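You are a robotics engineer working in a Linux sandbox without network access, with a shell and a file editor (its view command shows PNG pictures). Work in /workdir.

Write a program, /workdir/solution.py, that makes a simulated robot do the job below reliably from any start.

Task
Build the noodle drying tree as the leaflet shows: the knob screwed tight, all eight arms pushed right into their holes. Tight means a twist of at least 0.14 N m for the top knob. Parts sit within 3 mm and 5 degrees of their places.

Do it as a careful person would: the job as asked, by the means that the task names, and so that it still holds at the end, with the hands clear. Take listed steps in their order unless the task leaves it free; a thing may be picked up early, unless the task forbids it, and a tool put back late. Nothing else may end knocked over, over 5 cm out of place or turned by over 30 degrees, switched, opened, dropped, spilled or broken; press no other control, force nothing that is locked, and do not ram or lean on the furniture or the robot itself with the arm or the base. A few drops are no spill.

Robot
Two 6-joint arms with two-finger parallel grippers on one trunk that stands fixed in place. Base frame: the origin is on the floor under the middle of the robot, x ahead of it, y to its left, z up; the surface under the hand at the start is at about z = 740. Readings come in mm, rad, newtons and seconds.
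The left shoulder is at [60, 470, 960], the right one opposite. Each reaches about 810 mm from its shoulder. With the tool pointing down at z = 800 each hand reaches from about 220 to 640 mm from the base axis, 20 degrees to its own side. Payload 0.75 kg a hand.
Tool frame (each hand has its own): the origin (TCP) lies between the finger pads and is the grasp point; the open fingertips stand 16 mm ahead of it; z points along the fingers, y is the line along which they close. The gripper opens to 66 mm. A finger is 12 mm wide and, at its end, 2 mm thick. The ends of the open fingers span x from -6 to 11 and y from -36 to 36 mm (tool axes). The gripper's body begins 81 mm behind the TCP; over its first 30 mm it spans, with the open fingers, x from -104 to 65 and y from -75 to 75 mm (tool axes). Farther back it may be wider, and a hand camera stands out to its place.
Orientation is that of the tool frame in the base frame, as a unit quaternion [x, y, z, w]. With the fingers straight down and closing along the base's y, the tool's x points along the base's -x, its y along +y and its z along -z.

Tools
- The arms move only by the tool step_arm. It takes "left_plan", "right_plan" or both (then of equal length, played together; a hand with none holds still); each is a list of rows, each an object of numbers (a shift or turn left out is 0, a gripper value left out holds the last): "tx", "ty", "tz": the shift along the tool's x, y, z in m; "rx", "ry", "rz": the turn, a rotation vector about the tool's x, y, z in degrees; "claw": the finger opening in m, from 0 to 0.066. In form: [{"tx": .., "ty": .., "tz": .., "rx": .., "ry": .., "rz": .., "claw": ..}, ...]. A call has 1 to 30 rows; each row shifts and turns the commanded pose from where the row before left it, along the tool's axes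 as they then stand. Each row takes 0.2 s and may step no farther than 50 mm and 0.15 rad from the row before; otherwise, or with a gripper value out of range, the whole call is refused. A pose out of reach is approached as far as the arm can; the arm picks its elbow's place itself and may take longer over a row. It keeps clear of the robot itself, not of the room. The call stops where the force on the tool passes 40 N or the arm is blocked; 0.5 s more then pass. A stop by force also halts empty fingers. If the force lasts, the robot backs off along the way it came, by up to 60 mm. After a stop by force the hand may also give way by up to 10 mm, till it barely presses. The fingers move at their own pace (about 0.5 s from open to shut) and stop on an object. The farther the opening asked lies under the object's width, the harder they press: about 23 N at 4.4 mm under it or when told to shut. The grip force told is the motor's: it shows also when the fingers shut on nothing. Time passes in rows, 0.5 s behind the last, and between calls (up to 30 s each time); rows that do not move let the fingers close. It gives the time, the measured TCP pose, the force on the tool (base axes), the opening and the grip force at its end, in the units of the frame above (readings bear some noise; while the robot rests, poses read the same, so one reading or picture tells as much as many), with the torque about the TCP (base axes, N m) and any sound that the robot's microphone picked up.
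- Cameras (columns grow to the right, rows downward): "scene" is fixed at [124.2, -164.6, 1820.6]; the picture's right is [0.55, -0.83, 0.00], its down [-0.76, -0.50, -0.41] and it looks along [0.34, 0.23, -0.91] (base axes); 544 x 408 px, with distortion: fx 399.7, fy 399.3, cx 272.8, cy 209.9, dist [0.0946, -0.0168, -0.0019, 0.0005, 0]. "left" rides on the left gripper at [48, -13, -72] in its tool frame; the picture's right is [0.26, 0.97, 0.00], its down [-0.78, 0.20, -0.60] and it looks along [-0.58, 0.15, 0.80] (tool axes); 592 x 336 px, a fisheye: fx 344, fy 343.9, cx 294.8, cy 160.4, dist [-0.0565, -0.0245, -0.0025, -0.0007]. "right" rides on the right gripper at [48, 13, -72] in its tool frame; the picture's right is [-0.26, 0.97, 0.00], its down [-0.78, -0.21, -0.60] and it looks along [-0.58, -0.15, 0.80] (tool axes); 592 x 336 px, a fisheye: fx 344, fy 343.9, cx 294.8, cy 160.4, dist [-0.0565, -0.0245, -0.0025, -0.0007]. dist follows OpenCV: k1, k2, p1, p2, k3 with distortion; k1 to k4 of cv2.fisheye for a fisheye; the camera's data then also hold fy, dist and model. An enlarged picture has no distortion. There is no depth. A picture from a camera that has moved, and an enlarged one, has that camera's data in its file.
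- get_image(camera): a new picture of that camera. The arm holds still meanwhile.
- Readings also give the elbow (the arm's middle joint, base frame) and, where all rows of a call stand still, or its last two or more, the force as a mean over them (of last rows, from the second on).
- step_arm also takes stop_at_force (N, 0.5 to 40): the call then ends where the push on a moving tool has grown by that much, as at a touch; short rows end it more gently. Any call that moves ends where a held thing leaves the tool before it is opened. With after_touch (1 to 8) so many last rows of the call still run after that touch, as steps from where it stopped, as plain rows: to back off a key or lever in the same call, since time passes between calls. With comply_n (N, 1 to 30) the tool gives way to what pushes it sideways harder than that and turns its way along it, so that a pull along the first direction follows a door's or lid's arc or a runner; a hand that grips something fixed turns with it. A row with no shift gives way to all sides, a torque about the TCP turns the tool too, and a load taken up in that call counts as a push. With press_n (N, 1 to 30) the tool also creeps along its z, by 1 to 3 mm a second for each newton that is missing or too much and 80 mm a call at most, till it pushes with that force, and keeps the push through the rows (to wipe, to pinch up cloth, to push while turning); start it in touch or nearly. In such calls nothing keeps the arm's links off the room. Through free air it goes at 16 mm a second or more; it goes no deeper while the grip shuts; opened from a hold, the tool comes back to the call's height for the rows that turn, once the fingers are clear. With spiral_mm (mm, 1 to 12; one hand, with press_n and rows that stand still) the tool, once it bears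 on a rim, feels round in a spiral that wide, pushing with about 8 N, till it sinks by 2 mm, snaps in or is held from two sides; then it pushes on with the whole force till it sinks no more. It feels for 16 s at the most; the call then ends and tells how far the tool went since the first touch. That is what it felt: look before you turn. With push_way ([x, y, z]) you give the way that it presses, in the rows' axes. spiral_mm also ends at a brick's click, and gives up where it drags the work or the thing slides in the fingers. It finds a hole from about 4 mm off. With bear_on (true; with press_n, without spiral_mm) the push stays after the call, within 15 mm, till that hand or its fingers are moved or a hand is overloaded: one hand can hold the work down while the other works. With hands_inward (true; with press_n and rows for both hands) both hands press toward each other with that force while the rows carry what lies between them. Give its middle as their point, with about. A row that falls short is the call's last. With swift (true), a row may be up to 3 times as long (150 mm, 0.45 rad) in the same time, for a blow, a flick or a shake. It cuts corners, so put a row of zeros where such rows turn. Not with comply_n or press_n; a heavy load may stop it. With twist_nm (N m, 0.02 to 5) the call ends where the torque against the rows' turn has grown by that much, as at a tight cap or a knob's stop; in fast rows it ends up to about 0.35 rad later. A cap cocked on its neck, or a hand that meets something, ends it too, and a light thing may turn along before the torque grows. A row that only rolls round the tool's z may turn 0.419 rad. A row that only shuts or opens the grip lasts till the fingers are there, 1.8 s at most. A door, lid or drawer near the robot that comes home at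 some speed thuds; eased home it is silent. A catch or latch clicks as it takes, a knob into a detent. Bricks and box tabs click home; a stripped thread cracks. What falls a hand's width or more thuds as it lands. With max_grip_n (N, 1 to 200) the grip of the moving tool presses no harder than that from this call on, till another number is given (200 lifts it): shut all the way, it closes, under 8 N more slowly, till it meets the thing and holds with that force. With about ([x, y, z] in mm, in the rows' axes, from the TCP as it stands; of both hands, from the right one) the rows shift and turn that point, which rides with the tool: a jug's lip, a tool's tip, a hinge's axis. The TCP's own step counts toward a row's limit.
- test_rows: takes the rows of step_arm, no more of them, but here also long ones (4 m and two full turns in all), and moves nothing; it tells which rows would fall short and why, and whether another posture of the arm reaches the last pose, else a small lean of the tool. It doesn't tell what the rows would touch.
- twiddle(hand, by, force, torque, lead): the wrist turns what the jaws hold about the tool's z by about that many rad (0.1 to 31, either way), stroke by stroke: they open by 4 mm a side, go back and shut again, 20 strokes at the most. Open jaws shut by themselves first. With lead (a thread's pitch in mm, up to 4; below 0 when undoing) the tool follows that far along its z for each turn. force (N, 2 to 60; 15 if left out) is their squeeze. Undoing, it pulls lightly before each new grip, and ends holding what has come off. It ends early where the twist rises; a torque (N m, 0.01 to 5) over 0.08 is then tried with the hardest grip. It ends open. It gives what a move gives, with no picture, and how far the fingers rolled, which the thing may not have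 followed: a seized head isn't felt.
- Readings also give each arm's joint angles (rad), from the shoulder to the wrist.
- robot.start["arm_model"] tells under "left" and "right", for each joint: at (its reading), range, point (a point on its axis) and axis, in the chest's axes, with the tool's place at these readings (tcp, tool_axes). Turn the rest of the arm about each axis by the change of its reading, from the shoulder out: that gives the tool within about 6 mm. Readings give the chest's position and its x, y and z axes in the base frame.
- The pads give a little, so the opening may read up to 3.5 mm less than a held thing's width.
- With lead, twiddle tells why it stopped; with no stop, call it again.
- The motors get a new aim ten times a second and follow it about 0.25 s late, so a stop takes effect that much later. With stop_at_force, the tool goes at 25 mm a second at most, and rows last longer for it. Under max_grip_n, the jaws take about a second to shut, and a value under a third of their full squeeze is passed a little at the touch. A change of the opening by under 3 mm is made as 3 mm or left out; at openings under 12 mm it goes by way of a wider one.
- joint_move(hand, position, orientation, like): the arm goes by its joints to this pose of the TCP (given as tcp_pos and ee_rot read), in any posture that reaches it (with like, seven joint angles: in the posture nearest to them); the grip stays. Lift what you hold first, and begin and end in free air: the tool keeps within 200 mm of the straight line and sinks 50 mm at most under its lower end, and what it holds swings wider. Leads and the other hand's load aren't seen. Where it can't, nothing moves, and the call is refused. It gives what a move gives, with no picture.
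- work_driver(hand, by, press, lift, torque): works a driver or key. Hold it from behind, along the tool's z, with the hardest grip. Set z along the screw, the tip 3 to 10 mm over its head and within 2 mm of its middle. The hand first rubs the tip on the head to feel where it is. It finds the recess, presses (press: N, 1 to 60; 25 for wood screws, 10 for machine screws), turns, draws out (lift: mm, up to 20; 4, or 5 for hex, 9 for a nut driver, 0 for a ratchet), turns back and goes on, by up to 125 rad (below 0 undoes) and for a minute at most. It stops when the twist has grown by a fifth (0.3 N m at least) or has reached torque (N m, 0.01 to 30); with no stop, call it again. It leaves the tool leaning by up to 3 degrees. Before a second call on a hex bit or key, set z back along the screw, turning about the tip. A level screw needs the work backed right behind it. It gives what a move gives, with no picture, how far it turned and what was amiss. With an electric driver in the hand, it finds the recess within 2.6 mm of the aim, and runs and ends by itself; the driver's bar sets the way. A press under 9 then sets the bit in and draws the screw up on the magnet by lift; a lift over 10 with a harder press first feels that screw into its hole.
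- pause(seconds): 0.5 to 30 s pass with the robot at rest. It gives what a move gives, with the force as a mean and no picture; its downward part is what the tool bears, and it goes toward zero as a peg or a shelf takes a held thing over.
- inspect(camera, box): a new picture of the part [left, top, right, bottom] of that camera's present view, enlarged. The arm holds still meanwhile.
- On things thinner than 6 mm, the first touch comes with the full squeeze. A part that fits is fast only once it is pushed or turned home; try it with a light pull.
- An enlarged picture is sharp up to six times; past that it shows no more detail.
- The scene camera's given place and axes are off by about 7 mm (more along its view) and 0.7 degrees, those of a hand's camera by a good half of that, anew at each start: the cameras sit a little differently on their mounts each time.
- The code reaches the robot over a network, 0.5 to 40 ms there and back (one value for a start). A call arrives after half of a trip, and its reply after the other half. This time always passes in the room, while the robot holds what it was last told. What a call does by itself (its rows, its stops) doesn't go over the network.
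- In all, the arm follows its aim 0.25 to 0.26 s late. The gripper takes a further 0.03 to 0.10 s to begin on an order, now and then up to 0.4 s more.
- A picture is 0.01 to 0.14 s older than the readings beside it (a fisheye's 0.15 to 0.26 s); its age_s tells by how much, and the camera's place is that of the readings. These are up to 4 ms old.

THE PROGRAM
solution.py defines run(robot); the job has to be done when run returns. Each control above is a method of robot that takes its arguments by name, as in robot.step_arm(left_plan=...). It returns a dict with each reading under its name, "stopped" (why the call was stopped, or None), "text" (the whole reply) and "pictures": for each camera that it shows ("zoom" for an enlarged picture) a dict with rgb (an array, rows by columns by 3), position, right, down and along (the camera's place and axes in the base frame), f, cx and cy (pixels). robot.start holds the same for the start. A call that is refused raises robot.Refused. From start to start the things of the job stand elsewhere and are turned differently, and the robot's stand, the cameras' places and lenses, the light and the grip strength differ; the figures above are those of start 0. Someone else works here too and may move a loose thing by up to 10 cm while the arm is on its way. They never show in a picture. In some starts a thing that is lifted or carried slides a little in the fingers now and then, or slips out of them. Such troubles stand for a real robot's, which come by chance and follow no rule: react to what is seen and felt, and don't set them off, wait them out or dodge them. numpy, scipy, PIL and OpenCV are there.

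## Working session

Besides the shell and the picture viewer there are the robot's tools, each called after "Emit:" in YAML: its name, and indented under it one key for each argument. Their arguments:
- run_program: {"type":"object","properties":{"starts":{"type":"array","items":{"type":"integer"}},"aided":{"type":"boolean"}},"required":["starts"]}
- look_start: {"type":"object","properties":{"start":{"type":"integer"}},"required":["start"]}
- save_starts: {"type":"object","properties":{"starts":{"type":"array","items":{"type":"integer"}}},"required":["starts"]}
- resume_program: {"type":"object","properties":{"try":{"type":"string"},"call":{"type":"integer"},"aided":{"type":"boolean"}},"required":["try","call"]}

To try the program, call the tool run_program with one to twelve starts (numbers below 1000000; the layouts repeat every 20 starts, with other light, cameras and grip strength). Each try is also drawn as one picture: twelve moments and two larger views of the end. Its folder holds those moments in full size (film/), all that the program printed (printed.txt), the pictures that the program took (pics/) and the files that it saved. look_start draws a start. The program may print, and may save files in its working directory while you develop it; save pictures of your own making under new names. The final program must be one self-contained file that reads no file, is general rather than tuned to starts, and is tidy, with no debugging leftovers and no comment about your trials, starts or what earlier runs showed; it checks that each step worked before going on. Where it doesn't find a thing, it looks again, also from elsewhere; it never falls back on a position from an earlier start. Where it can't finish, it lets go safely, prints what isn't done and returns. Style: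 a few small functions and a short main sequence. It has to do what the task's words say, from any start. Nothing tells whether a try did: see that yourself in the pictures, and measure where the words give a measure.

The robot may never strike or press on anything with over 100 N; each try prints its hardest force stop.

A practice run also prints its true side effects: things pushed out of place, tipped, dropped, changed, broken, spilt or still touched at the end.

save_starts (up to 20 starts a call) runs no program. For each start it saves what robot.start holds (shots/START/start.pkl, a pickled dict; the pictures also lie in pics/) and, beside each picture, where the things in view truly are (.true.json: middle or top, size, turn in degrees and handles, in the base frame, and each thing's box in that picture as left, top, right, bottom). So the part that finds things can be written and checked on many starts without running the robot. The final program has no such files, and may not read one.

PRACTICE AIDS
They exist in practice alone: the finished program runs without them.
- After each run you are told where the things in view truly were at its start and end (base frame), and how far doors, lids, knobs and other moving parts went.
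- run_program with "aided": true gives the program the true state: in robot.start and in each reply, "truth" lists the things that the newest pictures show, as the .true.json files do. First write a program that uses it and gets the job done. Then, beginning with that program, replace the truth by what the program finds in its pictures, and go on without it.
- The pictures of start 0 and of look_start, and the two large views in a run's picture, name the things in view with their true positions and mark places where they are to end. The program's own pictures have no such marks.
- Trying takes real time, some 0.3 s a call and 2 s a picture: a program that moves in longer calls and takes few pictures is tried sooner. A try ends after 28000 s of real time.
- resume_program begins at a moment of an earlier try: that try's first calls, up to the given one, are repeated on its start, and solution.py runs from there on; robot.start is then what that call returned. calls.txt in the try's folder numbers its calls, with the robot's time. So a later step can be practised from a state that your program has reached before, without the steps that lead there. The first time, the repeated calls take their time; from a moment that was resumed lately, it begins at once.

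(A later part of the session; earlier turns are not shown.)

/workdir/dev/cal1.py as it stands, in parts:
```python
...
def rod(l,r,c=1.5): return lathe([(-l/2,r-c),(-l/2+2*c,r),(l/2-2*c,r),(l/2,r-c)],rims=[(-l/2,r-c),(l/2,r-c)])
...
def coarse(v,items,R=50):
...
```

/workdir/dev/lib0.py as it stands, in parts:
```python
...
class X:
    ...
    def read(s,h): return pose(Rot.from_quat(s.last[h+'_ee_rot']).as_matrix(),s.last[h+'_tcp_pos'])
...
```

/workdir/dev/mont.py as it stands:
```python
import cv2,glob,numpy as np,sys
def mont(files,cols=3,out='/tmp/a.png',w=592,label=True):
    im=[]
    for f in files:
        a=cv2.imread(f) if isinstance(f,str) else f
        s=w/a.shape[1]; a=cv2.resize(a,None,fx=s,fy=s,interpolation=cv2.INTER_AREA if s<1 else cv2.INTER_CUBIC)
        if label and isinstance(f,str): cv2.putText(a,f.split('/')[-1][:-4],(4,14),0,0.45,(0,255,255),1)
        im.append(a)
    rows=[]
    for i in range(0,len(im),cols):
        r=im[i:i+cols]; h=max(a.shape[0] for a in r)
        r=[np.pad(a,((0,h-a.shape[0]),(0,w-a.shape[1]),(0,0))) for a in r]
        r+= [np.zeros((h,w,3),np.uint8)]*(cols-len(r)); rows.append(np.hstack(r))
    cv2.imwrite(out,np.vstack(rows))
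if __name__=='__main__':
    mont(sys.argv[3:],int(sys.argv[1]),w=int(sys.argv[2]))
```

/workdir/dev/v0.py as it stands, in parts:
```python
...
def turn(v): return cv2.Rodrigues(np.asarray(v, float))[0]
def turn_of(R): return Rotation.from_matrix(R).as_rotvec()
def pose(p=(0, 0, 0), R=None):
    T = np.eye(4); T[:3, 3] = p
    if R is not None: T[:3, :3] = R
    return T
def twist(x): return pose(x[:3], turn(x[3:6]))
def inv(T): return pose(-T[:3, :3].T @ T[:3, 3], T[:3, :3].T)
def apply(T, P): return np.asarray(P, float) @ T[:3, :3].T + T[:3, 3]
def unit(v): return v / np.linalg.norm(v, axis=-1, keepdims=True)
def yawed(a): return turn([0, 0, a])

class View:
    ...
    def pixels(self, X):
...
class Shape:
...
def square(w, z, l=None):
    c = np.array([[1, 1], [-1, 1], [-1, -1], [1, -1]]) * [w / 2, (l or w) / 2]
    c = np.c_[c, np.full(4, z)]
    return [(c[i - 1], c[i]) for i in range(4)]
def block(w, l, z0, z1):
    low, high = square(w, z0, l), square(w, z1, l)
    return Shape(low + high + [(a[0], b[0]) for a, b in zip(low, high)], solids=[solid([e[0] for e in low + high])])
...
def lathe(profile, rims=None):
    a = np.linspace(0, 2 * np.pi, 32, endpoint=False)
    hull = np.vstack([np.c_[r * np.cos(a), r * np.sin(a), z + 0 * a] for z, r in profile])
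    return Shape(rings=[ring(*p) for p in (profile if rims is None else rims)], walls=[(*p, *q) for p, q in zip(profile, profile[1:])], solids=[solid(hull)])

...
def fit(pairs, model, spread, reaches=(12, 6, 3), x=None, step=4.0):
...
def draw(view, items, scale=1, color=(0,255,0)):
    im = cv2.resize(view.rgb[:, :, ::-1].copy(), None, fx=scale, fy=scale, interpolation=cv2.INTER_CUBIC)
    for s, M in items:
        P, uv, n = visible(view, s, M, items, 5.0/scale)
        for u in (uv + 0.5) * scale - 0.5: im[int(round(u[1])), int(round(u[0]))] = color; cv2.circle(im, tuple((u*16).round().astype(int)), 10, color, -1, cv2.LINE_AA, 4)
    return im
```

```bash
cd /workdir; cat > dev/a0.py <<'E'
import pickle, time
np.set_printoptions(precision=2,suppress=True,linewidth=170)
def aimed(az, tilt, roll=0.0):
    az, tilt, roll = np.radians([az, tilt, roll])
    return yawed(az) @ turn([0, np.pi - tilt, 0]) @ yawed(roll)
def gap_to(A, B): return np.r_[B[:3, 3] - A[:3, 3], turn_of(B[:3, :3] @ A[:3, :3].T)]
class Arm:
    def __init__(self, robot, side, state):
        self.robot, self.side, self.state = robot, side, state
        m = robot.start['arm_model'][side]
        self.used = [j for j, (lo, hi) in enumerate(m['range']) if hi > lo]
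        self.chest = pose(robot.start['chest position'], Rotation.from_matrix(np.transpose(robot.start['chest axes'])).as_matrix())
        self.chest = pose([0,0,960])
        self.at, self.range, self.point, axis = (np.array(m[k])[self.used] for k in ('at', 'range', 'point', 'axis'))
        self.axis = unit(axis)
        self.home = pose(m['tcp'], Rotation.from_matrix(np.transpose(m['tool_axes'])).as_matrix())
        self.offset = np.zeros(6); self.mount=np.eye(4)
        self.aim = self.told(); self.q_aim=self.q
    def told(self): return pose(self.state[self.side + '_tcp_pos'], Rotation.from_quat(self.state[self.side + '_ee_rot']).as_matrix())
    def chain(self, q):
        T, P, A = self.chest, [], []
        for p, a, angle in zip(self.point, self.axis, q - self.at):
            P.append(T[:3, :3] @ p + T[:3, 3]); A.append(T[:3, :3] @ a)
            R = turn(a * angle); T = T @ pose(p - R @ p, R)
        T = T @ self.home
        return T, np.vstack([np.cross(A, T[:3, 3] - np.array(P)).T, np.transpose(A)])
    def fk(self, q): return self.chain(q)[0]
    def ik(self, T, q):
        w = np.array([1, 1, 1, 200, 200, 200.])
        for _ in range(60):
            F, J = self.chain(q); e = gap_to(F, T) * w; J = J * w[:, None]
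            if np.abs(e).max() < 0.01: return q
            d = np.linalg.solve(J.T @ J + (1 + 0.05 * e @ e) * np.eye(6), J.T @ e)
            q = np.clip(q + d, self.range[:, 0] + 0.03, self.range[:, 1] - 0.03)
        return None
    @property
    def q(self):
        q = np.array(self.state[self.side + '_joint angles'])[self.used]
        F, J = self.chain(q); w = 1 / np.array([.1, .1, .1, .002, .002, .002])
        J = J * w[:, None]
        return q + np.linalg.solve(J.T @ J + np.eye(6) / .001 ** 2, J.T @ (gap_to(F, self.told()) * w)) + self.offset
    @property
    def tcp(self): return self.fk(self.q)
    @property
    def gap(self): return self.state[self.side+'_finger_gap']
    @property
    def force(self): return np.array(self.state[self.side+'_ft_force'])
    def call(self, name, **kw):
        r = getattr(self.robot, name)(**kw); self.state.update(r); return r
    def play(self, qs, claw=None, **kw):
        rows = []
        for q in qs:
            T = self.fk(q - self.offset); D = inv(self.aim) @ T; self.aim = T; self.q_aim = q
            rows.append(dict(zip(('tx', 'ty', 'tz', 'rx', 'ry', 'rz'), map(float, np.r_[D[:3, 3] / 1000, np.degrees(turn_of(D[:3, :3]))]))))
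        if claw is not None: rows[0]['claw'] = claw / 1000
        for i in range(0, len(rows), 30):
            r = self.call('step_arm', **{self.side + '_plan': rows[i:i + 30]}, **kw)
            if r['stopped']: print('STOP',r['text']); break
        return r
    def count(self,qa,qb,step,rad=0.12):
        Ts=[self.fk(qa+(qb-qa)*s) for s in np.linspace(0,1,11)]
        e=np.array([gap_to(a,b) for a,b in zip(Ts,Ts[1:])])
        return int(np.ceil(max(1e-3,10*np.linalg.norm(e[:,:3],axis=1).max()/step,10*np.linalg.norm(e[:,3:],axis=1).max()/rad)))
    def swing(self,T,step=40,seed=None,**kw):
        qa=self.q_aim; qb=self.ik(T,qa if seed is None else seed)
        if qb is None: qb=self.ik(T,np.array([qa[0],0,1.6,0,1.,0]))
        if qb is None: qb=self.ik(T,np.array([qa[0],0,1.6,0,-1.,0]))
        assert qb is not None,('unreachable',T)
        n=self.count(qa,qb,step)
        return self.play([qa+(qb-qa)*(i+1)/n for i in range(n)],**kw)
    def line(self,T,step=30,rad=0.1,**kw):
        A=self.fk(self.q_aim); e=gap_to(A,T); q=self.q_aim; qs=[]
        n=int(np.ceil(max(1e-3,np.linalg.norm(e[:3])/step,np.linalg.norm(e[3:])/rad)))
        for i in range(1,n+1):
            q=self.ik(pose(A[:3,3]+e[:3]*i/n,turn(e[3:]*i/n)@A[:3,:3]),q); assert q is not None,'line'; qs.append(q)
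        return self.play(qs,**kw)
    def grip(self,g): return self.play([self.q_aim],claw=g)
    def view(self,box=None,tag=''):
        r=self.call('get_image',camera=self.side) if box is None else self.call('inspect',camera=self.side,box=[int(b) for b in box])
        pic=r['pictures'][self.side if box is None else 'zoom']
        v=View(pic); q=self.q; T=self.fk(q-self.offset)
        v.T=self.fk(q)@self.mount@inv(T)@v.told
        LOG.append(dict(pic=pic,T=v.T,side=self.side,tag=tag,q={a.side:a.q for a in ARMS},tcp={a.side:a.tcp for a in ARMS},gap={a.side:a.gap for a in ARMS},truth=r.get('truth'),cam=inv(T)@v.told))
        return v
LOG=[];ARMS=[]
def setup4(robot):
    st=dict(robot.start); L,R=Arm(robot,'left',st),Arm(robot,'right',st); ARMS[:]=[L,R]
    L.offset=np.radians([0.14,-0.17,0.28,-0.28,-0.71,0.99]); L.mount=twist(np.r_[-4.97,1.71,2.19,np.radians([-0.06,-0.28,-0.02])])
    R.offset=np.radians([-0.31,-1.17,1.64,1.94,-2.37,1.39]); R.mount=twist(np.r_[6.43,0.74,-5.07,np.radians([-0.3,-0.29,0.])])
    for a in (L,R): a.q_aim=a.q
    return L,R
def save(): pickle.dump(LOG,open('log.pkl','wb'))
def truth(a,name): return [t for t in a.state['truth'] if t['name']==name]
E
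cat > dev/e4.py <<'E'
def run(robot):
    L,R=setup4(robot); rng=np.random.default_rng(0); data=[]
    R.swing(pose([330,-330,1000],aimed(20,0)))
    for T in (pose([340,60,980],aimed(-55,45)),pose([400,350,900],aimed(-20,0)),pose([340,60,900],aimed(-55,70))):
        L.swing(T); q0=L.q_aim.copy(); data.append((L.q_aim,L.q,L.force))
        d=np.zeros(6)
        for i in range(36):
            if i%6==0: s=rng.choice([-1,1],6) if i==0 else -s
            d=d+s*np.radians([.2,.5,.4,.4,.4,.4])*rng.uniform(.3,1.5,6)
            L.play([q0+d]); data.append((L.q_aim,L.q,L.force))
    pickle.dump(data,open('fric.pkl','wb'))
    R.swing(pose([260,-130,960],aimed(60,45)))
    for roll in (0,60,120,170,-60,-120):
        L.swing(pose([370,60,930],aimed(-50,0,roll)),claw=66 if roll>=0 else 20); R.view(tag='grip'); R.view([130,0,460,200],tag='grip')
    L.swing(pose([370,60,930],aimed(-50,0,0)),claw=0)
    L.swing(pose([475,81,850],aimed(-45,15,0)))
    L.line(pose([475,81,790],aimed(-45,15,0)),step=10); print(L.tcp[:3,3],L.force); R.view()
    L.line(pose([477,79,774],aimed(-45,15,0)),step=5); print(L.tcp[:3,3],L.force); R.view()
    L.line(pose([477,79,850],aimed(-45,15,0)))
    L.swing(pose([475+100,81+10,850],aimed(-35,30,0)))
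    L.line(pose([475+100,81+10,768],aimed(-35,30,0)),step=10)
    for i in range(12):
        L.line(pose([575-i*10-10,91,768],aimed(-35,30,0)),step=5); print(L.tcp[:3,3],L.force,truth(L,'weighted tree base')); 
        if i%4==0: robot.get_image(camera='scene')
    L.line(pose([470,91,880],aimed(-35,30,0)))
    save()
E
cat dev/v0.py dev/a0.py dev/e4.py > solution.py
```

```text
(no output)
```

Emit:
run_program:
  starts: [4]
  aided: true

```text
start 4: the program ran to its end; ended at 142 s after 157 calls; force stops 0; side effects: none; picture: runs/007_start4/film.png
truly, at the start (base frame, mm): weighted tree base middle [475.0, 81.0, 756.0], turned -72.0 degrees; square post middle [438.0, 475.0, 765.0], turned -90.0 degrees; long sleeve middle [534.0, 373.0, 798.0], turned 19.0 degrees; dark hub middle [347.0, 398.0, 760.0], turned -56.0 degrees; short sleeve middle [603.0, 213.0, 760.0], turned -155.0 degrees; red hub middle [347.0, 259.0, 760.0], turned -84.0 degrees; thick washer middle [457.0, 528.0, 744.0], turned 23.0 degrees; dowel arm middle [478.0, -88.0, 762.0], turned 1.0 degrees; dowel arm middle [479.0, -123.0, 762.0], turned 1.0 degrees; dowel arm middle [479.0, -158.0, 762.0], turned 1.0 degrees; dowel arm middle [480.0, -193.0, 762.0], turned 1.0 degrees; dowel arm middle [481.0, -228.0, 762.0], turned 1.0 degrees; dowel arm middle [481.0, -263.0, 762.0], turned 1.0 degrees; dowel arm middle [482.0, -298.0, 762.0], turned 1.0 degrees; dowel arm middle [482.0, -333.0, 762.0], turned 1.0 degrees; top knob middle [487.0, 323.0, 762.0], turned -6.0 degrees
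truly, at the end (base frame, mm): weighted tree base middle [391.0, 66.0, 756.0], turned -61.0 degrees; square post middle [438.0, 475.0, 765.0], turned -90.0 degrees; long sleeve middle [534.0, 373.0, 798.0], turned 19.0 degrees; dark hub middle [347.0, 398.0, 760.0], turned -56.0 degrees; short sleeve middle [603.0, 213.0, 760.0], turned -155.0 degrees; red hub middle [347.0, 259.0, 760.0], turned -84.0 degrees; thick washer middle [457.0, 528.0, 744.0], turned 23.0 degrees; dowel arm middle [478.0, -88.0, 762.0], turned 1.0 degrees; dowel arm middle [479.0, -123.0, 762.0], turned 1.0 degrees; dowel arm middle [479.0, -158.0, 762.0], turned 1.0 degrees; dowel arm middle [480.0, -193.0, 762.0], turned 1.0 degrees; dowel arm middle [481.0, -228.0, 762.0], turned 1.0 degrees; dowel arm middle [481.0, -263.0, 762.0], turned 1.0 degrees; dowel arm middle [482.0, -298.0, 762.0], turned 1.0 degrees; dowel arm middle [482.0, -333.0, 762.0], turned 1.0 degrees; top knob middle [487.0, 323.0, 762.0], turned -6.0 degrees
[476.84  79.47 793.98] [ 2.9 -3.   3.5]
[476.73  79.47 782.5 ] [-17.   15.9  13.3]
[573.83  93.42 768.4 ] [ 21.5 -12.5   0.7] [{'name': 'weighted tree base', 'centre': [475.0, 82.0, 756.0], 'size': [150.0, 150.0, 32.0], 'yaw': -72.0, 'tilt': 0, 'foot_top_z': [740.0, 772.0]}]
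[569.14  98.43 770.72] [ 24.3 -10.7   0.1] [{'name': 'weighted tree base', 'centre': [474.0, 82.0, 756.0], 'size': [150.0, 150.0, 32.0], 'yaw': -72.0, 'tilt': 0, 'foot_top_z': [740.0, 772.0]}]
[563.17 102.19 773.64] [25.8 -9.   1.5] [{'name': 'weighted tree base', 'centre': [472.0, 82.0, 756.0], 'size': [150.0, 150.0, 32.0], 'yaw': -71.0, 'tilt': 0, 'foot_top_z': [740.0, 772.0]}]
[555.88 103.38 774.7 ] [25.6 -7.9  1.4] [{'name': 'weighted tree base', 'centre': [466.0, 81.0, 756.0], 'size': [150.0, 150.0, 32.0], 'yaw': -71.0, 'tilt': 0, 'foot_top_z': [740.0, 772.0]}]
[548.26 104.01 775.82] [27.  -8.5  1.5] [{'name': 'weighted tree base', 'centre': [460.0, 81.0, 756.0], 'size': [150.0, 150.0, 32.0], 'yaw': -70.0, 'tilt': 0, 'foot_top_z': [740.0, 772.0]}]
[537.25 104.26 776.46] [24.3 -6.6  1.9] [{'name': 'weighted tree base', 'centre': [450.0, 79.0, 756.0], 'size': [150.0, 150.0, 32.0], 'yaw': -68.0, 'tilt': 0, 'foot_top_z': [740.0, 772.0]}]
[528.14 103.84 776.6 ] [24.6 -6.7  2.3] [{'name': 'weighted tree base', 'centre': [442.0, 77.0, 756.0], 'size': [150.0, 150.0, 32.0], 'yaw': -68.0, 'tilt': 0, 'foot_top_z': [740.0, 772.0]}]
[518.62 103.25 776.72] [24.5 -5.   3.7] [{'name': 'weighted tree base', 'centre': [433.0, 75.0, 756.0], 'size': [150.0, 150.0, 32.0], 'yaw': -67.0, 'tilt': 0, 'foot_top_z': [740.0, 772.0]}]
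[509.39 102.56 776.97] [25.  -8.2  2.5] [{'name': 'weighted tree base', 'centre': [425.0, 73.0, 756.0], 'size': [150.0, 150.0, 32.0], 'yaw': -66.0, 'tilt': 0, 'foot_top_z': [740.0, 772.0]}]
[498.87 102.27 777.28] [23.  -5.1  3.2] [{'name': 'weighted tree base', 'centre': [415.0, 71.0, 756.0], 'size': [150.0, 150.0, 32.0], 'yaw': -64.0, 'tilt': 0, 'foot_top_z': [740.0, 772.0]}]
[490.58 102.2  777.75] [23.  -6.   3.7] [{'name': 'weighted tree base', 'centre': [408.0, 70.0, 756.0], 'size': [150.0, 150.0, 32.0], 'yaw': -64.0, 'tilt': 0, 'foot_top_z': [740.0, 772.0]}]
[480.77 100.67 777.91] [23.3 -7.1  2.8] [{'name': 'weighted tree base', 'centre': [399.0, 68.0, 756.0], 'size': [150.0, 150.0, 32.0], 'yaw': -63.0, 'tilt': 0, 'foot_top_z': [740.0, 772.0]}]
```

```bash
cd /workdir; python3 - <<'E'
import sys,pickle; sys.path.insert(0,'dev')
import numpy as np, cv2
from mont import mont
D=pickle.load(open('runs/007_start4/fric.pkl','rb'))
qc=np.degrees([d[0] for d in D]); q=np.degrees([d[1] for d in D])
im=np.full((720,1440,3),255,np.uint8)
for k in range(3):
  for j in range(6):
    a=qc[k*37:k*37+37,j];b=q[k*37:k*37+37,j]; c=(a.max()+a.min())/2; s=200/(np.ptp(a))
    o=np.array([120+240*j,120+240*k]); P=(o+np.c_[(a-c)*s,-(b-c)*s]).astype(np.int32)
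    cv2.line(im,tuple(o-[100,-100]),tuple(o+[100,-100]),(200,200,200))
    cv2.polylines(im,[P],False,(255,0,0)); [cv2.circle(im,tuple(p),2,(0,0,255),-1) for p in P]
    cv2.putText(im,'q%d=%.0f rng %.1f lag %.2f %.2f'%(j,c,np.ptp(a),(a-b)[1:].min(),(a-b)[1:].max()),tuple(o-[115,105]),0,.4,(0,0,0))
cv2.imwrite('/tmp/b.png',im)
L=pickle.load(open('runs/007_start4/log.pkl','rb'))
mont([l['pic']['rgb'][:,:,::-1].copy() for l in L[1:12:2]],3,w=480)
E
```

```text
(no output)
```

View /tmp/b.png

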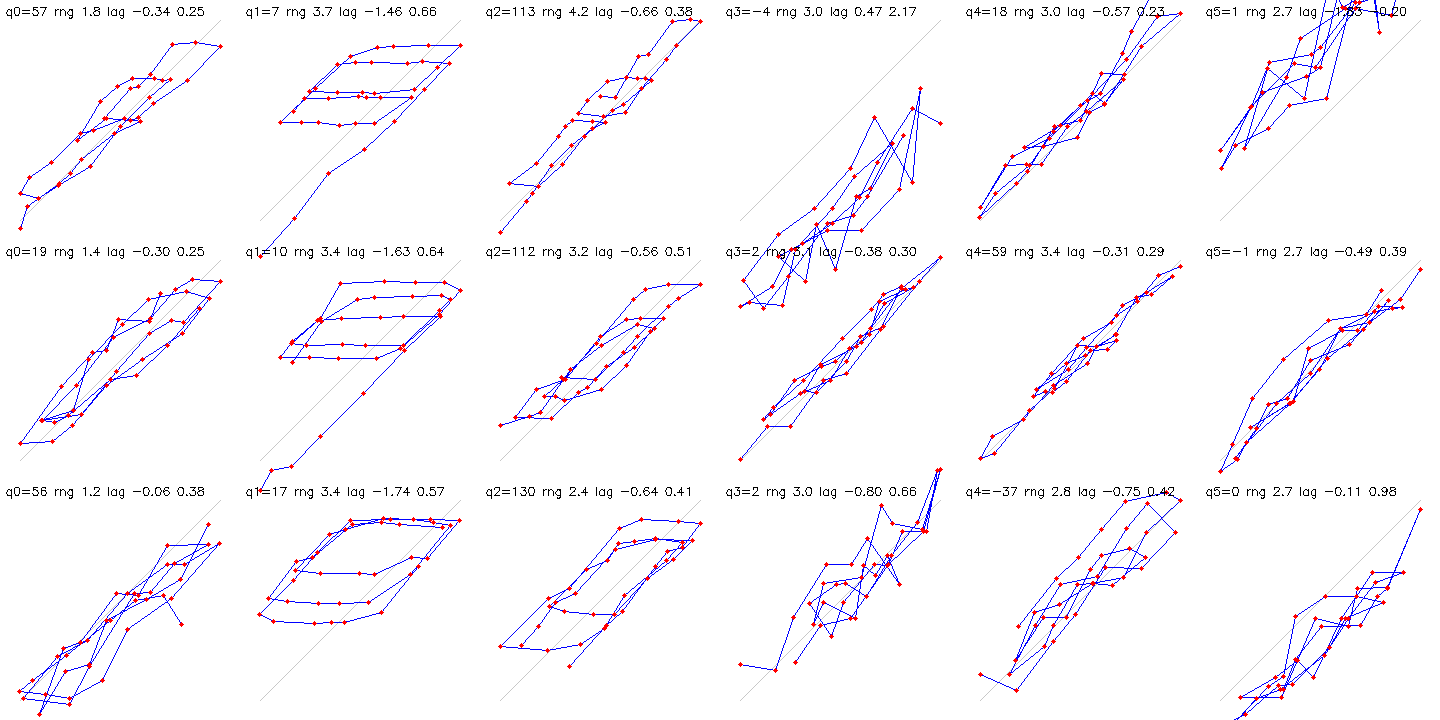

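View /tmp/a.png

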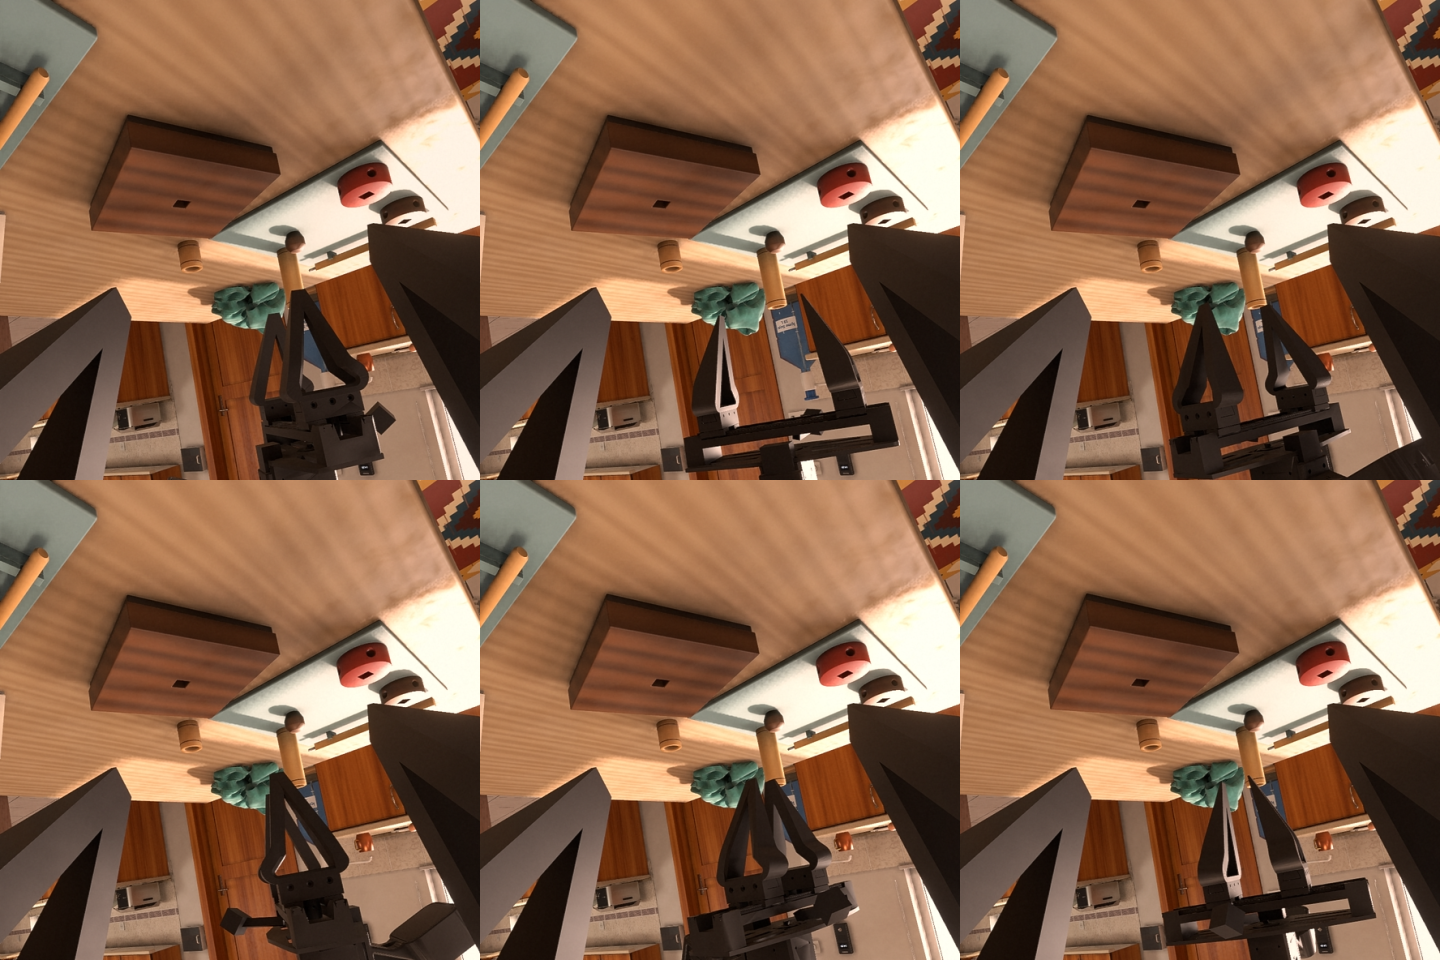

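```bash
cd /workdir; cat > /tmp/t.py <<'E'
import sys,pickle; sys.path.insert(0,'dev')
from v0 import *
from mont import mont
L=pickle.load(open('runs/007_start4/log.pkl','rb'))
def ortho(l,side,ax,val,lim=(-120,90,-140,30),s=3.2):
    v=View(l['pic']); M=inv(l['T'])@l['tcp'][side]; print(inv(M)[:3,3].round(),l['gap'][side])
    a,z=np.meshgrid(np.arange(lim[0],lim[1],1/s),np.arange(lim[3],lim[2],-1/s))
    P=np.stack([a,0*a+val,z] if ax=='y' else [0*a+val,a,z],-1)
    im=cv2.remap(v.rgb[:,:,::-1].copy(),v.pixels(apply(M,P)).astype(np.float32),None,cv2.INTER_CUBIC)
    im=(255*(im/255.)**.6).astype(np.uint8)
    for g in range(-140,100,20):
        x=int((g-lim[0])*s); cv2.line(im,(x,0),(x,2000),(0,255,0),1); cv2.putText(im,str(g),(x+2,12),0,.4,(0,0,255))
        y=int((lim[3]-g)*s); cv2.line(im,(0,y),(2000,y),(0,255,0),1); cv2.putText(im,str(g),(2,y-2),0,.4,(0,0,255))
    return im
mont([ortho(L[7],'left','y',33),ortho(L[1],'left','y',-33),ortho(L[3],'left','x',0,(-105,105,-140,30)),ortho(L[11],'left','x',0,(-105,105,-140,30))],2,w=672)
E
python3 /tmp/t.py
```

```text
[ 41. 312. -50.] 66.1
[ -99. -297.  -47.] 66.1
[-306.  -68.  -47.] 66.1
[308.  64. -50.] 20.2
```

View /tmp/a.png

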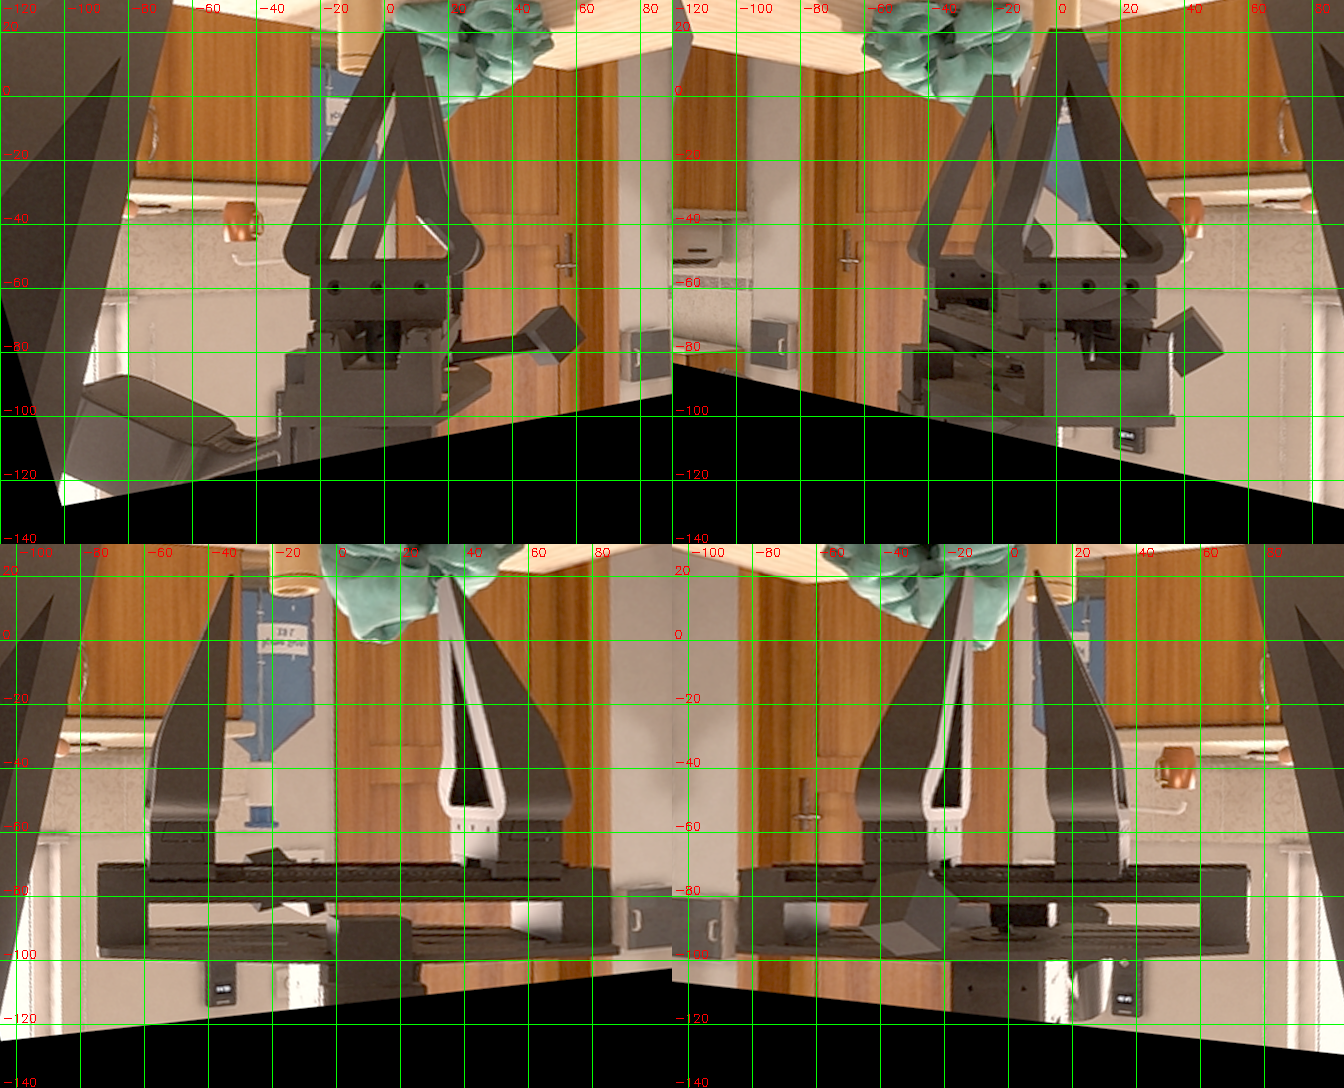

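```bash
cd /workdir; cat > /tmp/t.py <<'E'
import sys,pickle; sys.path.insert(0,'dev')
from v0 import *
from mont import mont
from scipy.optimize import least_squares
np.set_printoptions(precision=2,suppress=True,linewidth=170)
mn={(4,'left'):[-4.97,1.71,2.19,-0.06,-0.28,-0.02],(4,'right'):[6.43,0.74,-5.07,-0.3,-0.29,0],(13,'left'):[-3.51,4.95,8.83,0.05,-0.08,0],(13,'right'):[-3.54,-0.21,0.24,-0.04,-0.13,0.04],(5,'left'):[-5.81,3.75,3.32,0.35,-0.05,0],(5,'right'):[-0.71,-0.39,-3.09,-0.43,0.19,-0.05]}
# each edge: own pose parameters (x at tip, x at root, y at tip, y at root), tip edge z
ims=[]
for (s,h),m in mn.items():
    d=pickle.load(open(f'runs/006_start{s}/log.pkl','rb'))
    ls=[l for l in d['log'] if l['tag']=='gap' and l['cam']==h][:4]
    V=[View(l['pic']) for l in ls]; G=[l['state'][h+'_finger_gap'] for l in ls]
    C=[inv(pose(l['state'][h+'_tcp_pos'],Rotation.from_quat(l['state'][h+'_ee_rot']).as_matrix()))@v.told for l,v in zip(ls,V)]
    C=np.mean(C,0); C[:3,:3]=Rotation.from_matrix(C[:3,:3]).as_matrix()
    C=twist(np.r_[m[:3],np.radians(m[3:])])@C
    def edges(sg): return [Shape([[(-3,0,16),(-28,0,-45)]]),Shape([[(-3,0,16),(8,0,16)]]),Shape([[(8,sg*2,16),(20,sg*17,-20)]])]
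    pairs=[(v,e) for v in V for sg in(1,-1) for e in edges(sg)]
    def mdl(x):
        out=[]
        for g in G:
            for sg in(1,-1):
                B=inv(C)@pose([x[0],x[1]+sg*(g/2+x[3]),x[2]])
                for p,w in (((-3,0,16),(sg*x[4],x[5],0)),((0,0,16),(0,0,0)),((8,0,16),(sg*x[6],x[7],0))):
                    out.append(B@pose(p,turn(w))@pose(-np.array(p,float)))
        return out
    x,sup,cov=fit(pairs,mdl,[3,3,3,1,.05,.05,.1,.1],(16,12,8,5,3,2,2))
    print(s,h,G,x[:4],np.degrees(x[4:]),np.sqrt(np.diag(cov))[:4],sup.mean().round(2))
    if s==4:
        P=mdl(x)
        for k in(0,2): ims.append(draw(V[k],[(pairs[i][1],P[i]) for i in range(6*k,6*k+6)],2)[40:500,200:1000])
mont(ims,2,w=700)
E
python3 /tmp/t.py
```

```text
4 left [66.1, 45.1, 24.9, 10.1] [ 2.16  0.28 -1.48  0.26] [ 5.71 -2.95  1.7   7.35] [0.04 0.01 0.11 0.02] 0.7
4 right [66.1, 45.1, 24.9, 10.1] [ 1.95  1.14 -0.84  0.01] [ 5.98 -3.01  2.91  7.87] [0.06 0.01 0.12 0.02] 0.74
13 left [65.9, 44.9, 25.1, 9.9] [ 1.8   1.21 -0.24  0.1 ] [ 5.67 -3.54  1.9   7.56] [0.04 0.01 0.09 0.02] 0.68
13 right [65.9, 44.9, 25.1, 9.9] [ 0.34  3.46 -2.95  0.06] [ -0.11 -13.56   2.79   7.94] [0.06 0.02 0.14 0.03] 0.43
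5 left [66.1, 45.1, 24.9, 10.1] [-0.91  1.73 -0.11  0.08] [  5.68  -3.05 -35.19  -5.62] [0.04 0.01 0.09 0.02] 0.66
5 right [66.1, 45.1, 24.9, 10.1] [ 2.3   0.12 -0.92 -1.8 ] [ 5.63 -2.98 10.81 13.5 ] [0.06 0.02 0.13 0.03] 0.44
```

View /tmp/a.png

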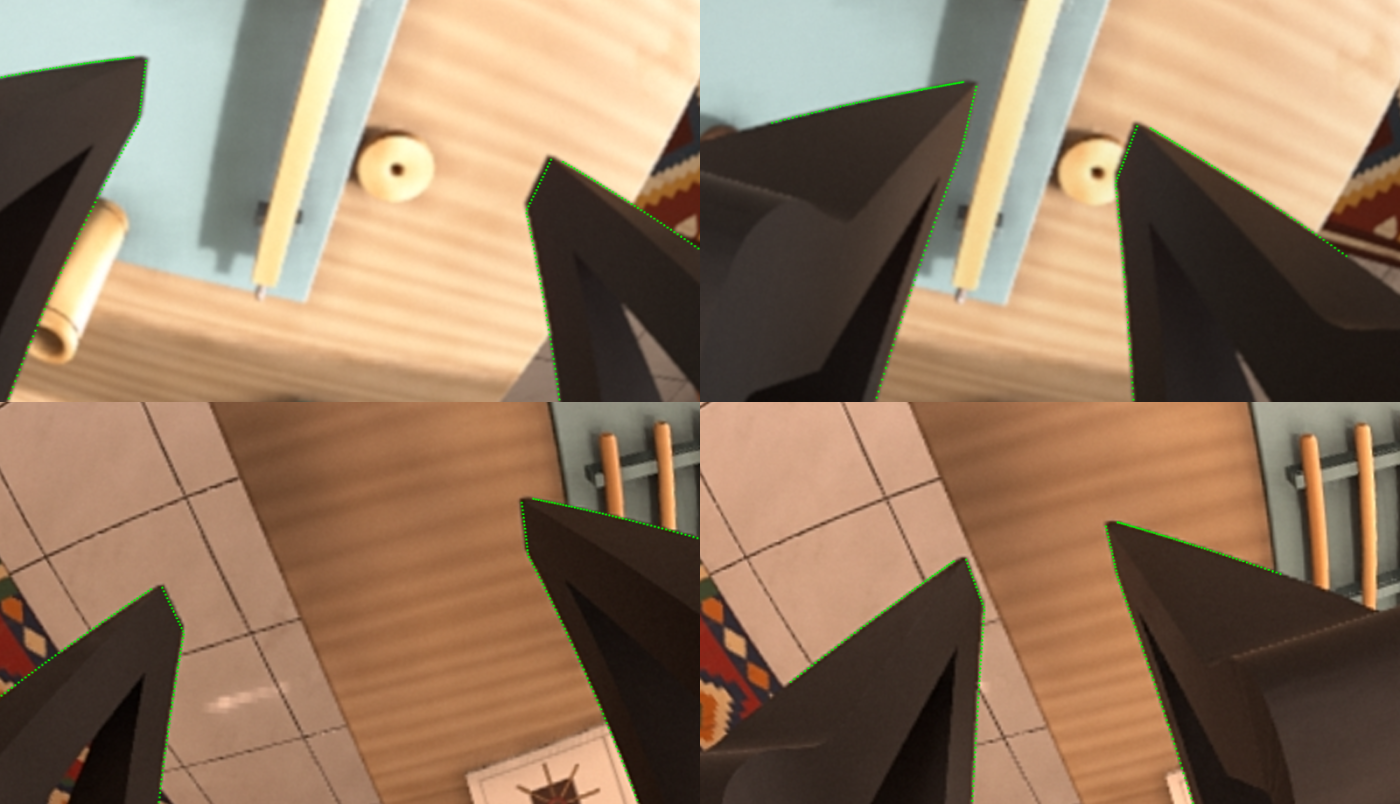

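```bash
cd /workdir; cat > /tmp/t.py <<'E'
import sys,pickle; sys.path.insert(0,'dev')
from v0 import *
from cal1 import coarse
np.set_printoptions(precision=2,suppress=True,linewidth=170)
def fingers(g): return Shape([np.array(e)*[1,s,1]+[0,s*g/2,0] for s in(1,-1) for e in ([(-1,0,16),(-20,5.3,-38)],[(-1,0,16),(10,0,16)],[(10,2,16),(16.1,15.9,-15.7)])])
out=[]
for s in range(20):
    d=pickle.load(open(f'shots/{s}/start.pkl','rb'))
    for h in('left','right'):
        v=View(d['pictures'][h]); C=inv(pose(d[h+'_tcp_pos'],Rotation.from_quat(d[h+'_ee_rot']).as_matrix()))@v.told
        F=fingers(d[h+'_finger_gap']); best=[]
        for dz in(-12,-8,-4,0,4,8,12):
            M=pose([0,0,dz])@inv(C); sh,sc=coarse(v,[(F,M)],40); best.append((sc,pose([sh[0]*M[2,3]/344,sh[1]*M[2,3]/344,0])@M))
        M=max(best,key=lambda b:b[0])[1]
        x,sup,cov=fit([(v,F)],lambda x:[M@pose(x)],[4,4,4],(10,6,3,2))
        e=inv(M@pose(x))[:3,3]-C[:3,3]; out.append(np.r_[C[:3,3],e,sup])
out=np.array(out); print(out[[8,9,26,27,10,11]]); print(out[::2].mean(0),out[1::2].mean(0),out.std(0),out[:,-1].min(),out[:,3:6].mean(0))
D=pickle.load(open('runs/007_start4/fric.pkl','rb'))
q=np.array([d[1] for d in D])
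for j in range(3):
    ps=np.linspace(.0006,.004,3000); a=np.abs(np.exp(2j*np.pi*q[:,j,None]/ps).mean(0)); print(j,'%.6f'%ps[a.argmax()],a.max())
E
python3 /tmp/t.py
```

```text
[[ 49.32 -13.11 -72.06  -5.65   1.64   4.62   0.77]
 [ 47.54  12.93 -72.78   6.37  -0.17  -3.4    0.63]
 [ 49.15 -12.92 -71.81  -3.62   3.81   9.79   0.77]
 [ 47.73  13.35 -72.5   -2.42  -3.86   3.68   0.6 ]
 [ 47.51 -12.83 -71.87  -3.2    2.41   4.99   0.74]
 [ 49.01  12.61 -72.81  -0.54  -2.15   0.52   0.79]]
[ 48.48 -12.9  -72.     0.38   1.44   0.6    0.73] [ 48.16  12.93 -72.41   1.43  -0.23   0.29   0.7 ] [ 0.61 12.92  0.36  3.86  2.41  3.96  0.08] 0.5335338665265053 [0.91 0.6  0.44]
0 0.001682 0.24401702254834523
1 0.003973 0.2681992783551991
2 0.003484 0.24518050241011285
```

```bash
cd /workdir; cat > /tmp/t.py <<'E'
import sys,pickle; sys.path.insert(0,'dev')
from v0 import *
exec(open('dev/a0.py').read())
from cal1 import coarse,rod
from mont import mont
d=pickle.load(open('runs/005_start4/log.pkl','rb'))
class Rb: start=d['start']
A=dict(zip(('left','right'),setup4(Rb)))
def view(i):
    l=d['log'][i]; a=A[l['cam']]; a.state.update(l['state']); v=View(l['pic']); q=a.q
    v.T=a.fk(q)@a.mount@inv(a.fk(q-a.offset))@v.told; return v
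def place(v,S,W,spread=[3,3,3,.01,.01,.03]):
    M=inv(v.T)@W; sh,sc=coarse(v,[(S,M)],50); M=pose([sh[0]*M[2,3]/v.f[0],sh[1]*M[2,3]/v.f[0],0])@M
    x,sup,cov=fit([(v,S)],lambda x:[M@twist(x)],spread,(12,8,5,3,3)); return M@twist(x)
def ortho(v,M,plane,lim,s):
    a,b=np.meshgrid(np.arange(lim[0],lim[1],1/s),np.arange(lim[3],lim[2],-1/s))
    if plane is None:
        e=inv(M)[:3,3]; u=unit(np.array([-e[1],e[0],0])); P=a[...,None]*u+b[...,None]*[0,0,1]
    else: P=np.stack([a,b,0*a+plane],-1)
    im=cv2.remap(v.rgb[:,:,::-1].copy(),v.pixels(apply(M,P)).astype(np.float32),None,cv2.INTER_CUBIC)
    im=(255*(im/255.)**.7).astype(np.uint8)
    for g in range(-140,140,1):
        n=14 if g%5==0 else 6; H=im.shape[0]
        x=int(round((g-lim[0])*s)); y=int(round((lim[3]-g)*s))
        cv2.line(im,(x,H//2-n//2),(x,H//2+n//2),(0,255,0),1); cv2.line(im,(H//2-n//2,y),(H//2+n//2,y),(0,255,0),1)
        if g%5==0: cv2.putText(im,str(g),(x-4,H//2+20),0,.4,(255,0,0)); cv2.putText(im,str(g),(H//2+10,y+4),0,.4,(255,0,0))
    return im
ims=[]
hub=lathe([(-12,30),(12,30)])+Shape(square(14.8,12))
v=view(3); M=place(v,hub,pose([347,259,760],yawed(np.radians(-84)))); ims.append(ortho(v,M,12,(-12,12,-12,12),18))
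v=view(5); M=place(v,hub,pose([347,259,760],yawed(np.radians(-84)))); M2=M@pose([0,0,0],yawed(np.pi/4+np.round((np.arctan2(*inv(M)[[1,0],3])-np.pi/4)/(np.pi/2))*np.pi/2)@turn([0,np.pi/2,0])); ims.append(ortho(v,M2,29.5,(-14,14,-14,14),15.4))
v=view(9); M=place(v,lathe([(-4.5,20),(4.5,20)]),pose([457,528,744.5]),[3,3,.1,.01,.01,.01]); ims.append(ortho(v,M,4.5,(-22,22,-22,22),9.8))
v=view(11); M=place(v,block(14,14,-114.5,97.5),pose([438,475,765],turn([0,np.pi/2,0]))); ims.append(ortho(v,M@pose([0,0,103],turn([0,np.pi/2,0])),0,(-16,16,-16,16),13.5))
v=view(15); M=place(v,lathe([(-20,15.5),(20,15.5)]),pose([603,213,760]),[3,3,.1,.01,.01,.01]); ims.append(ortho(v,M,20,(-18,18,-18,18),12)); 
v=view(17); M=place(v,Shape(square(15.5,16)),pose([475,81,756],yawed(np.radians(-72))),[3,3,.1,.001,.001,.03]); ims.append(ortho(v,M,16,(-12,12,-12,12),18))
kn=lathe([(-14.5,9),(-4,14.7),(7,14.7),(14.5,8)])
v=view(7); M=place(v,kn,pose([487,323,762.5]),[3,3,.1,.001,.001,.03]); ims.append(draw(v,[(kn,M)])[80:380,150:450])
v=view(19); B=block(150,150,-8,16)+block(146,146,-16,-8)+Shape(square(15.5,16)); M=place(v,B,pose([475,81,756],yawed(np.radians(-72)))); ims.append(draw(v,[(B,M)],2)[180:800,180:1000])
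v=view(21); B=rod(140,4.5); M=place(v,B,pose([480,-193,762.5],yawed(0.017)@turn([0,np.pi/2,0])),[3,3,3,.01,.01,.01]);ims.append(ortho(v,M@pose([0,0,-65],turn([0,np.pi/2,0])),0,(-9,9,-9,9),24))
mont(ims,3,w=432)
E
python3 /tmp/t.py
```

```text
(no output)
```

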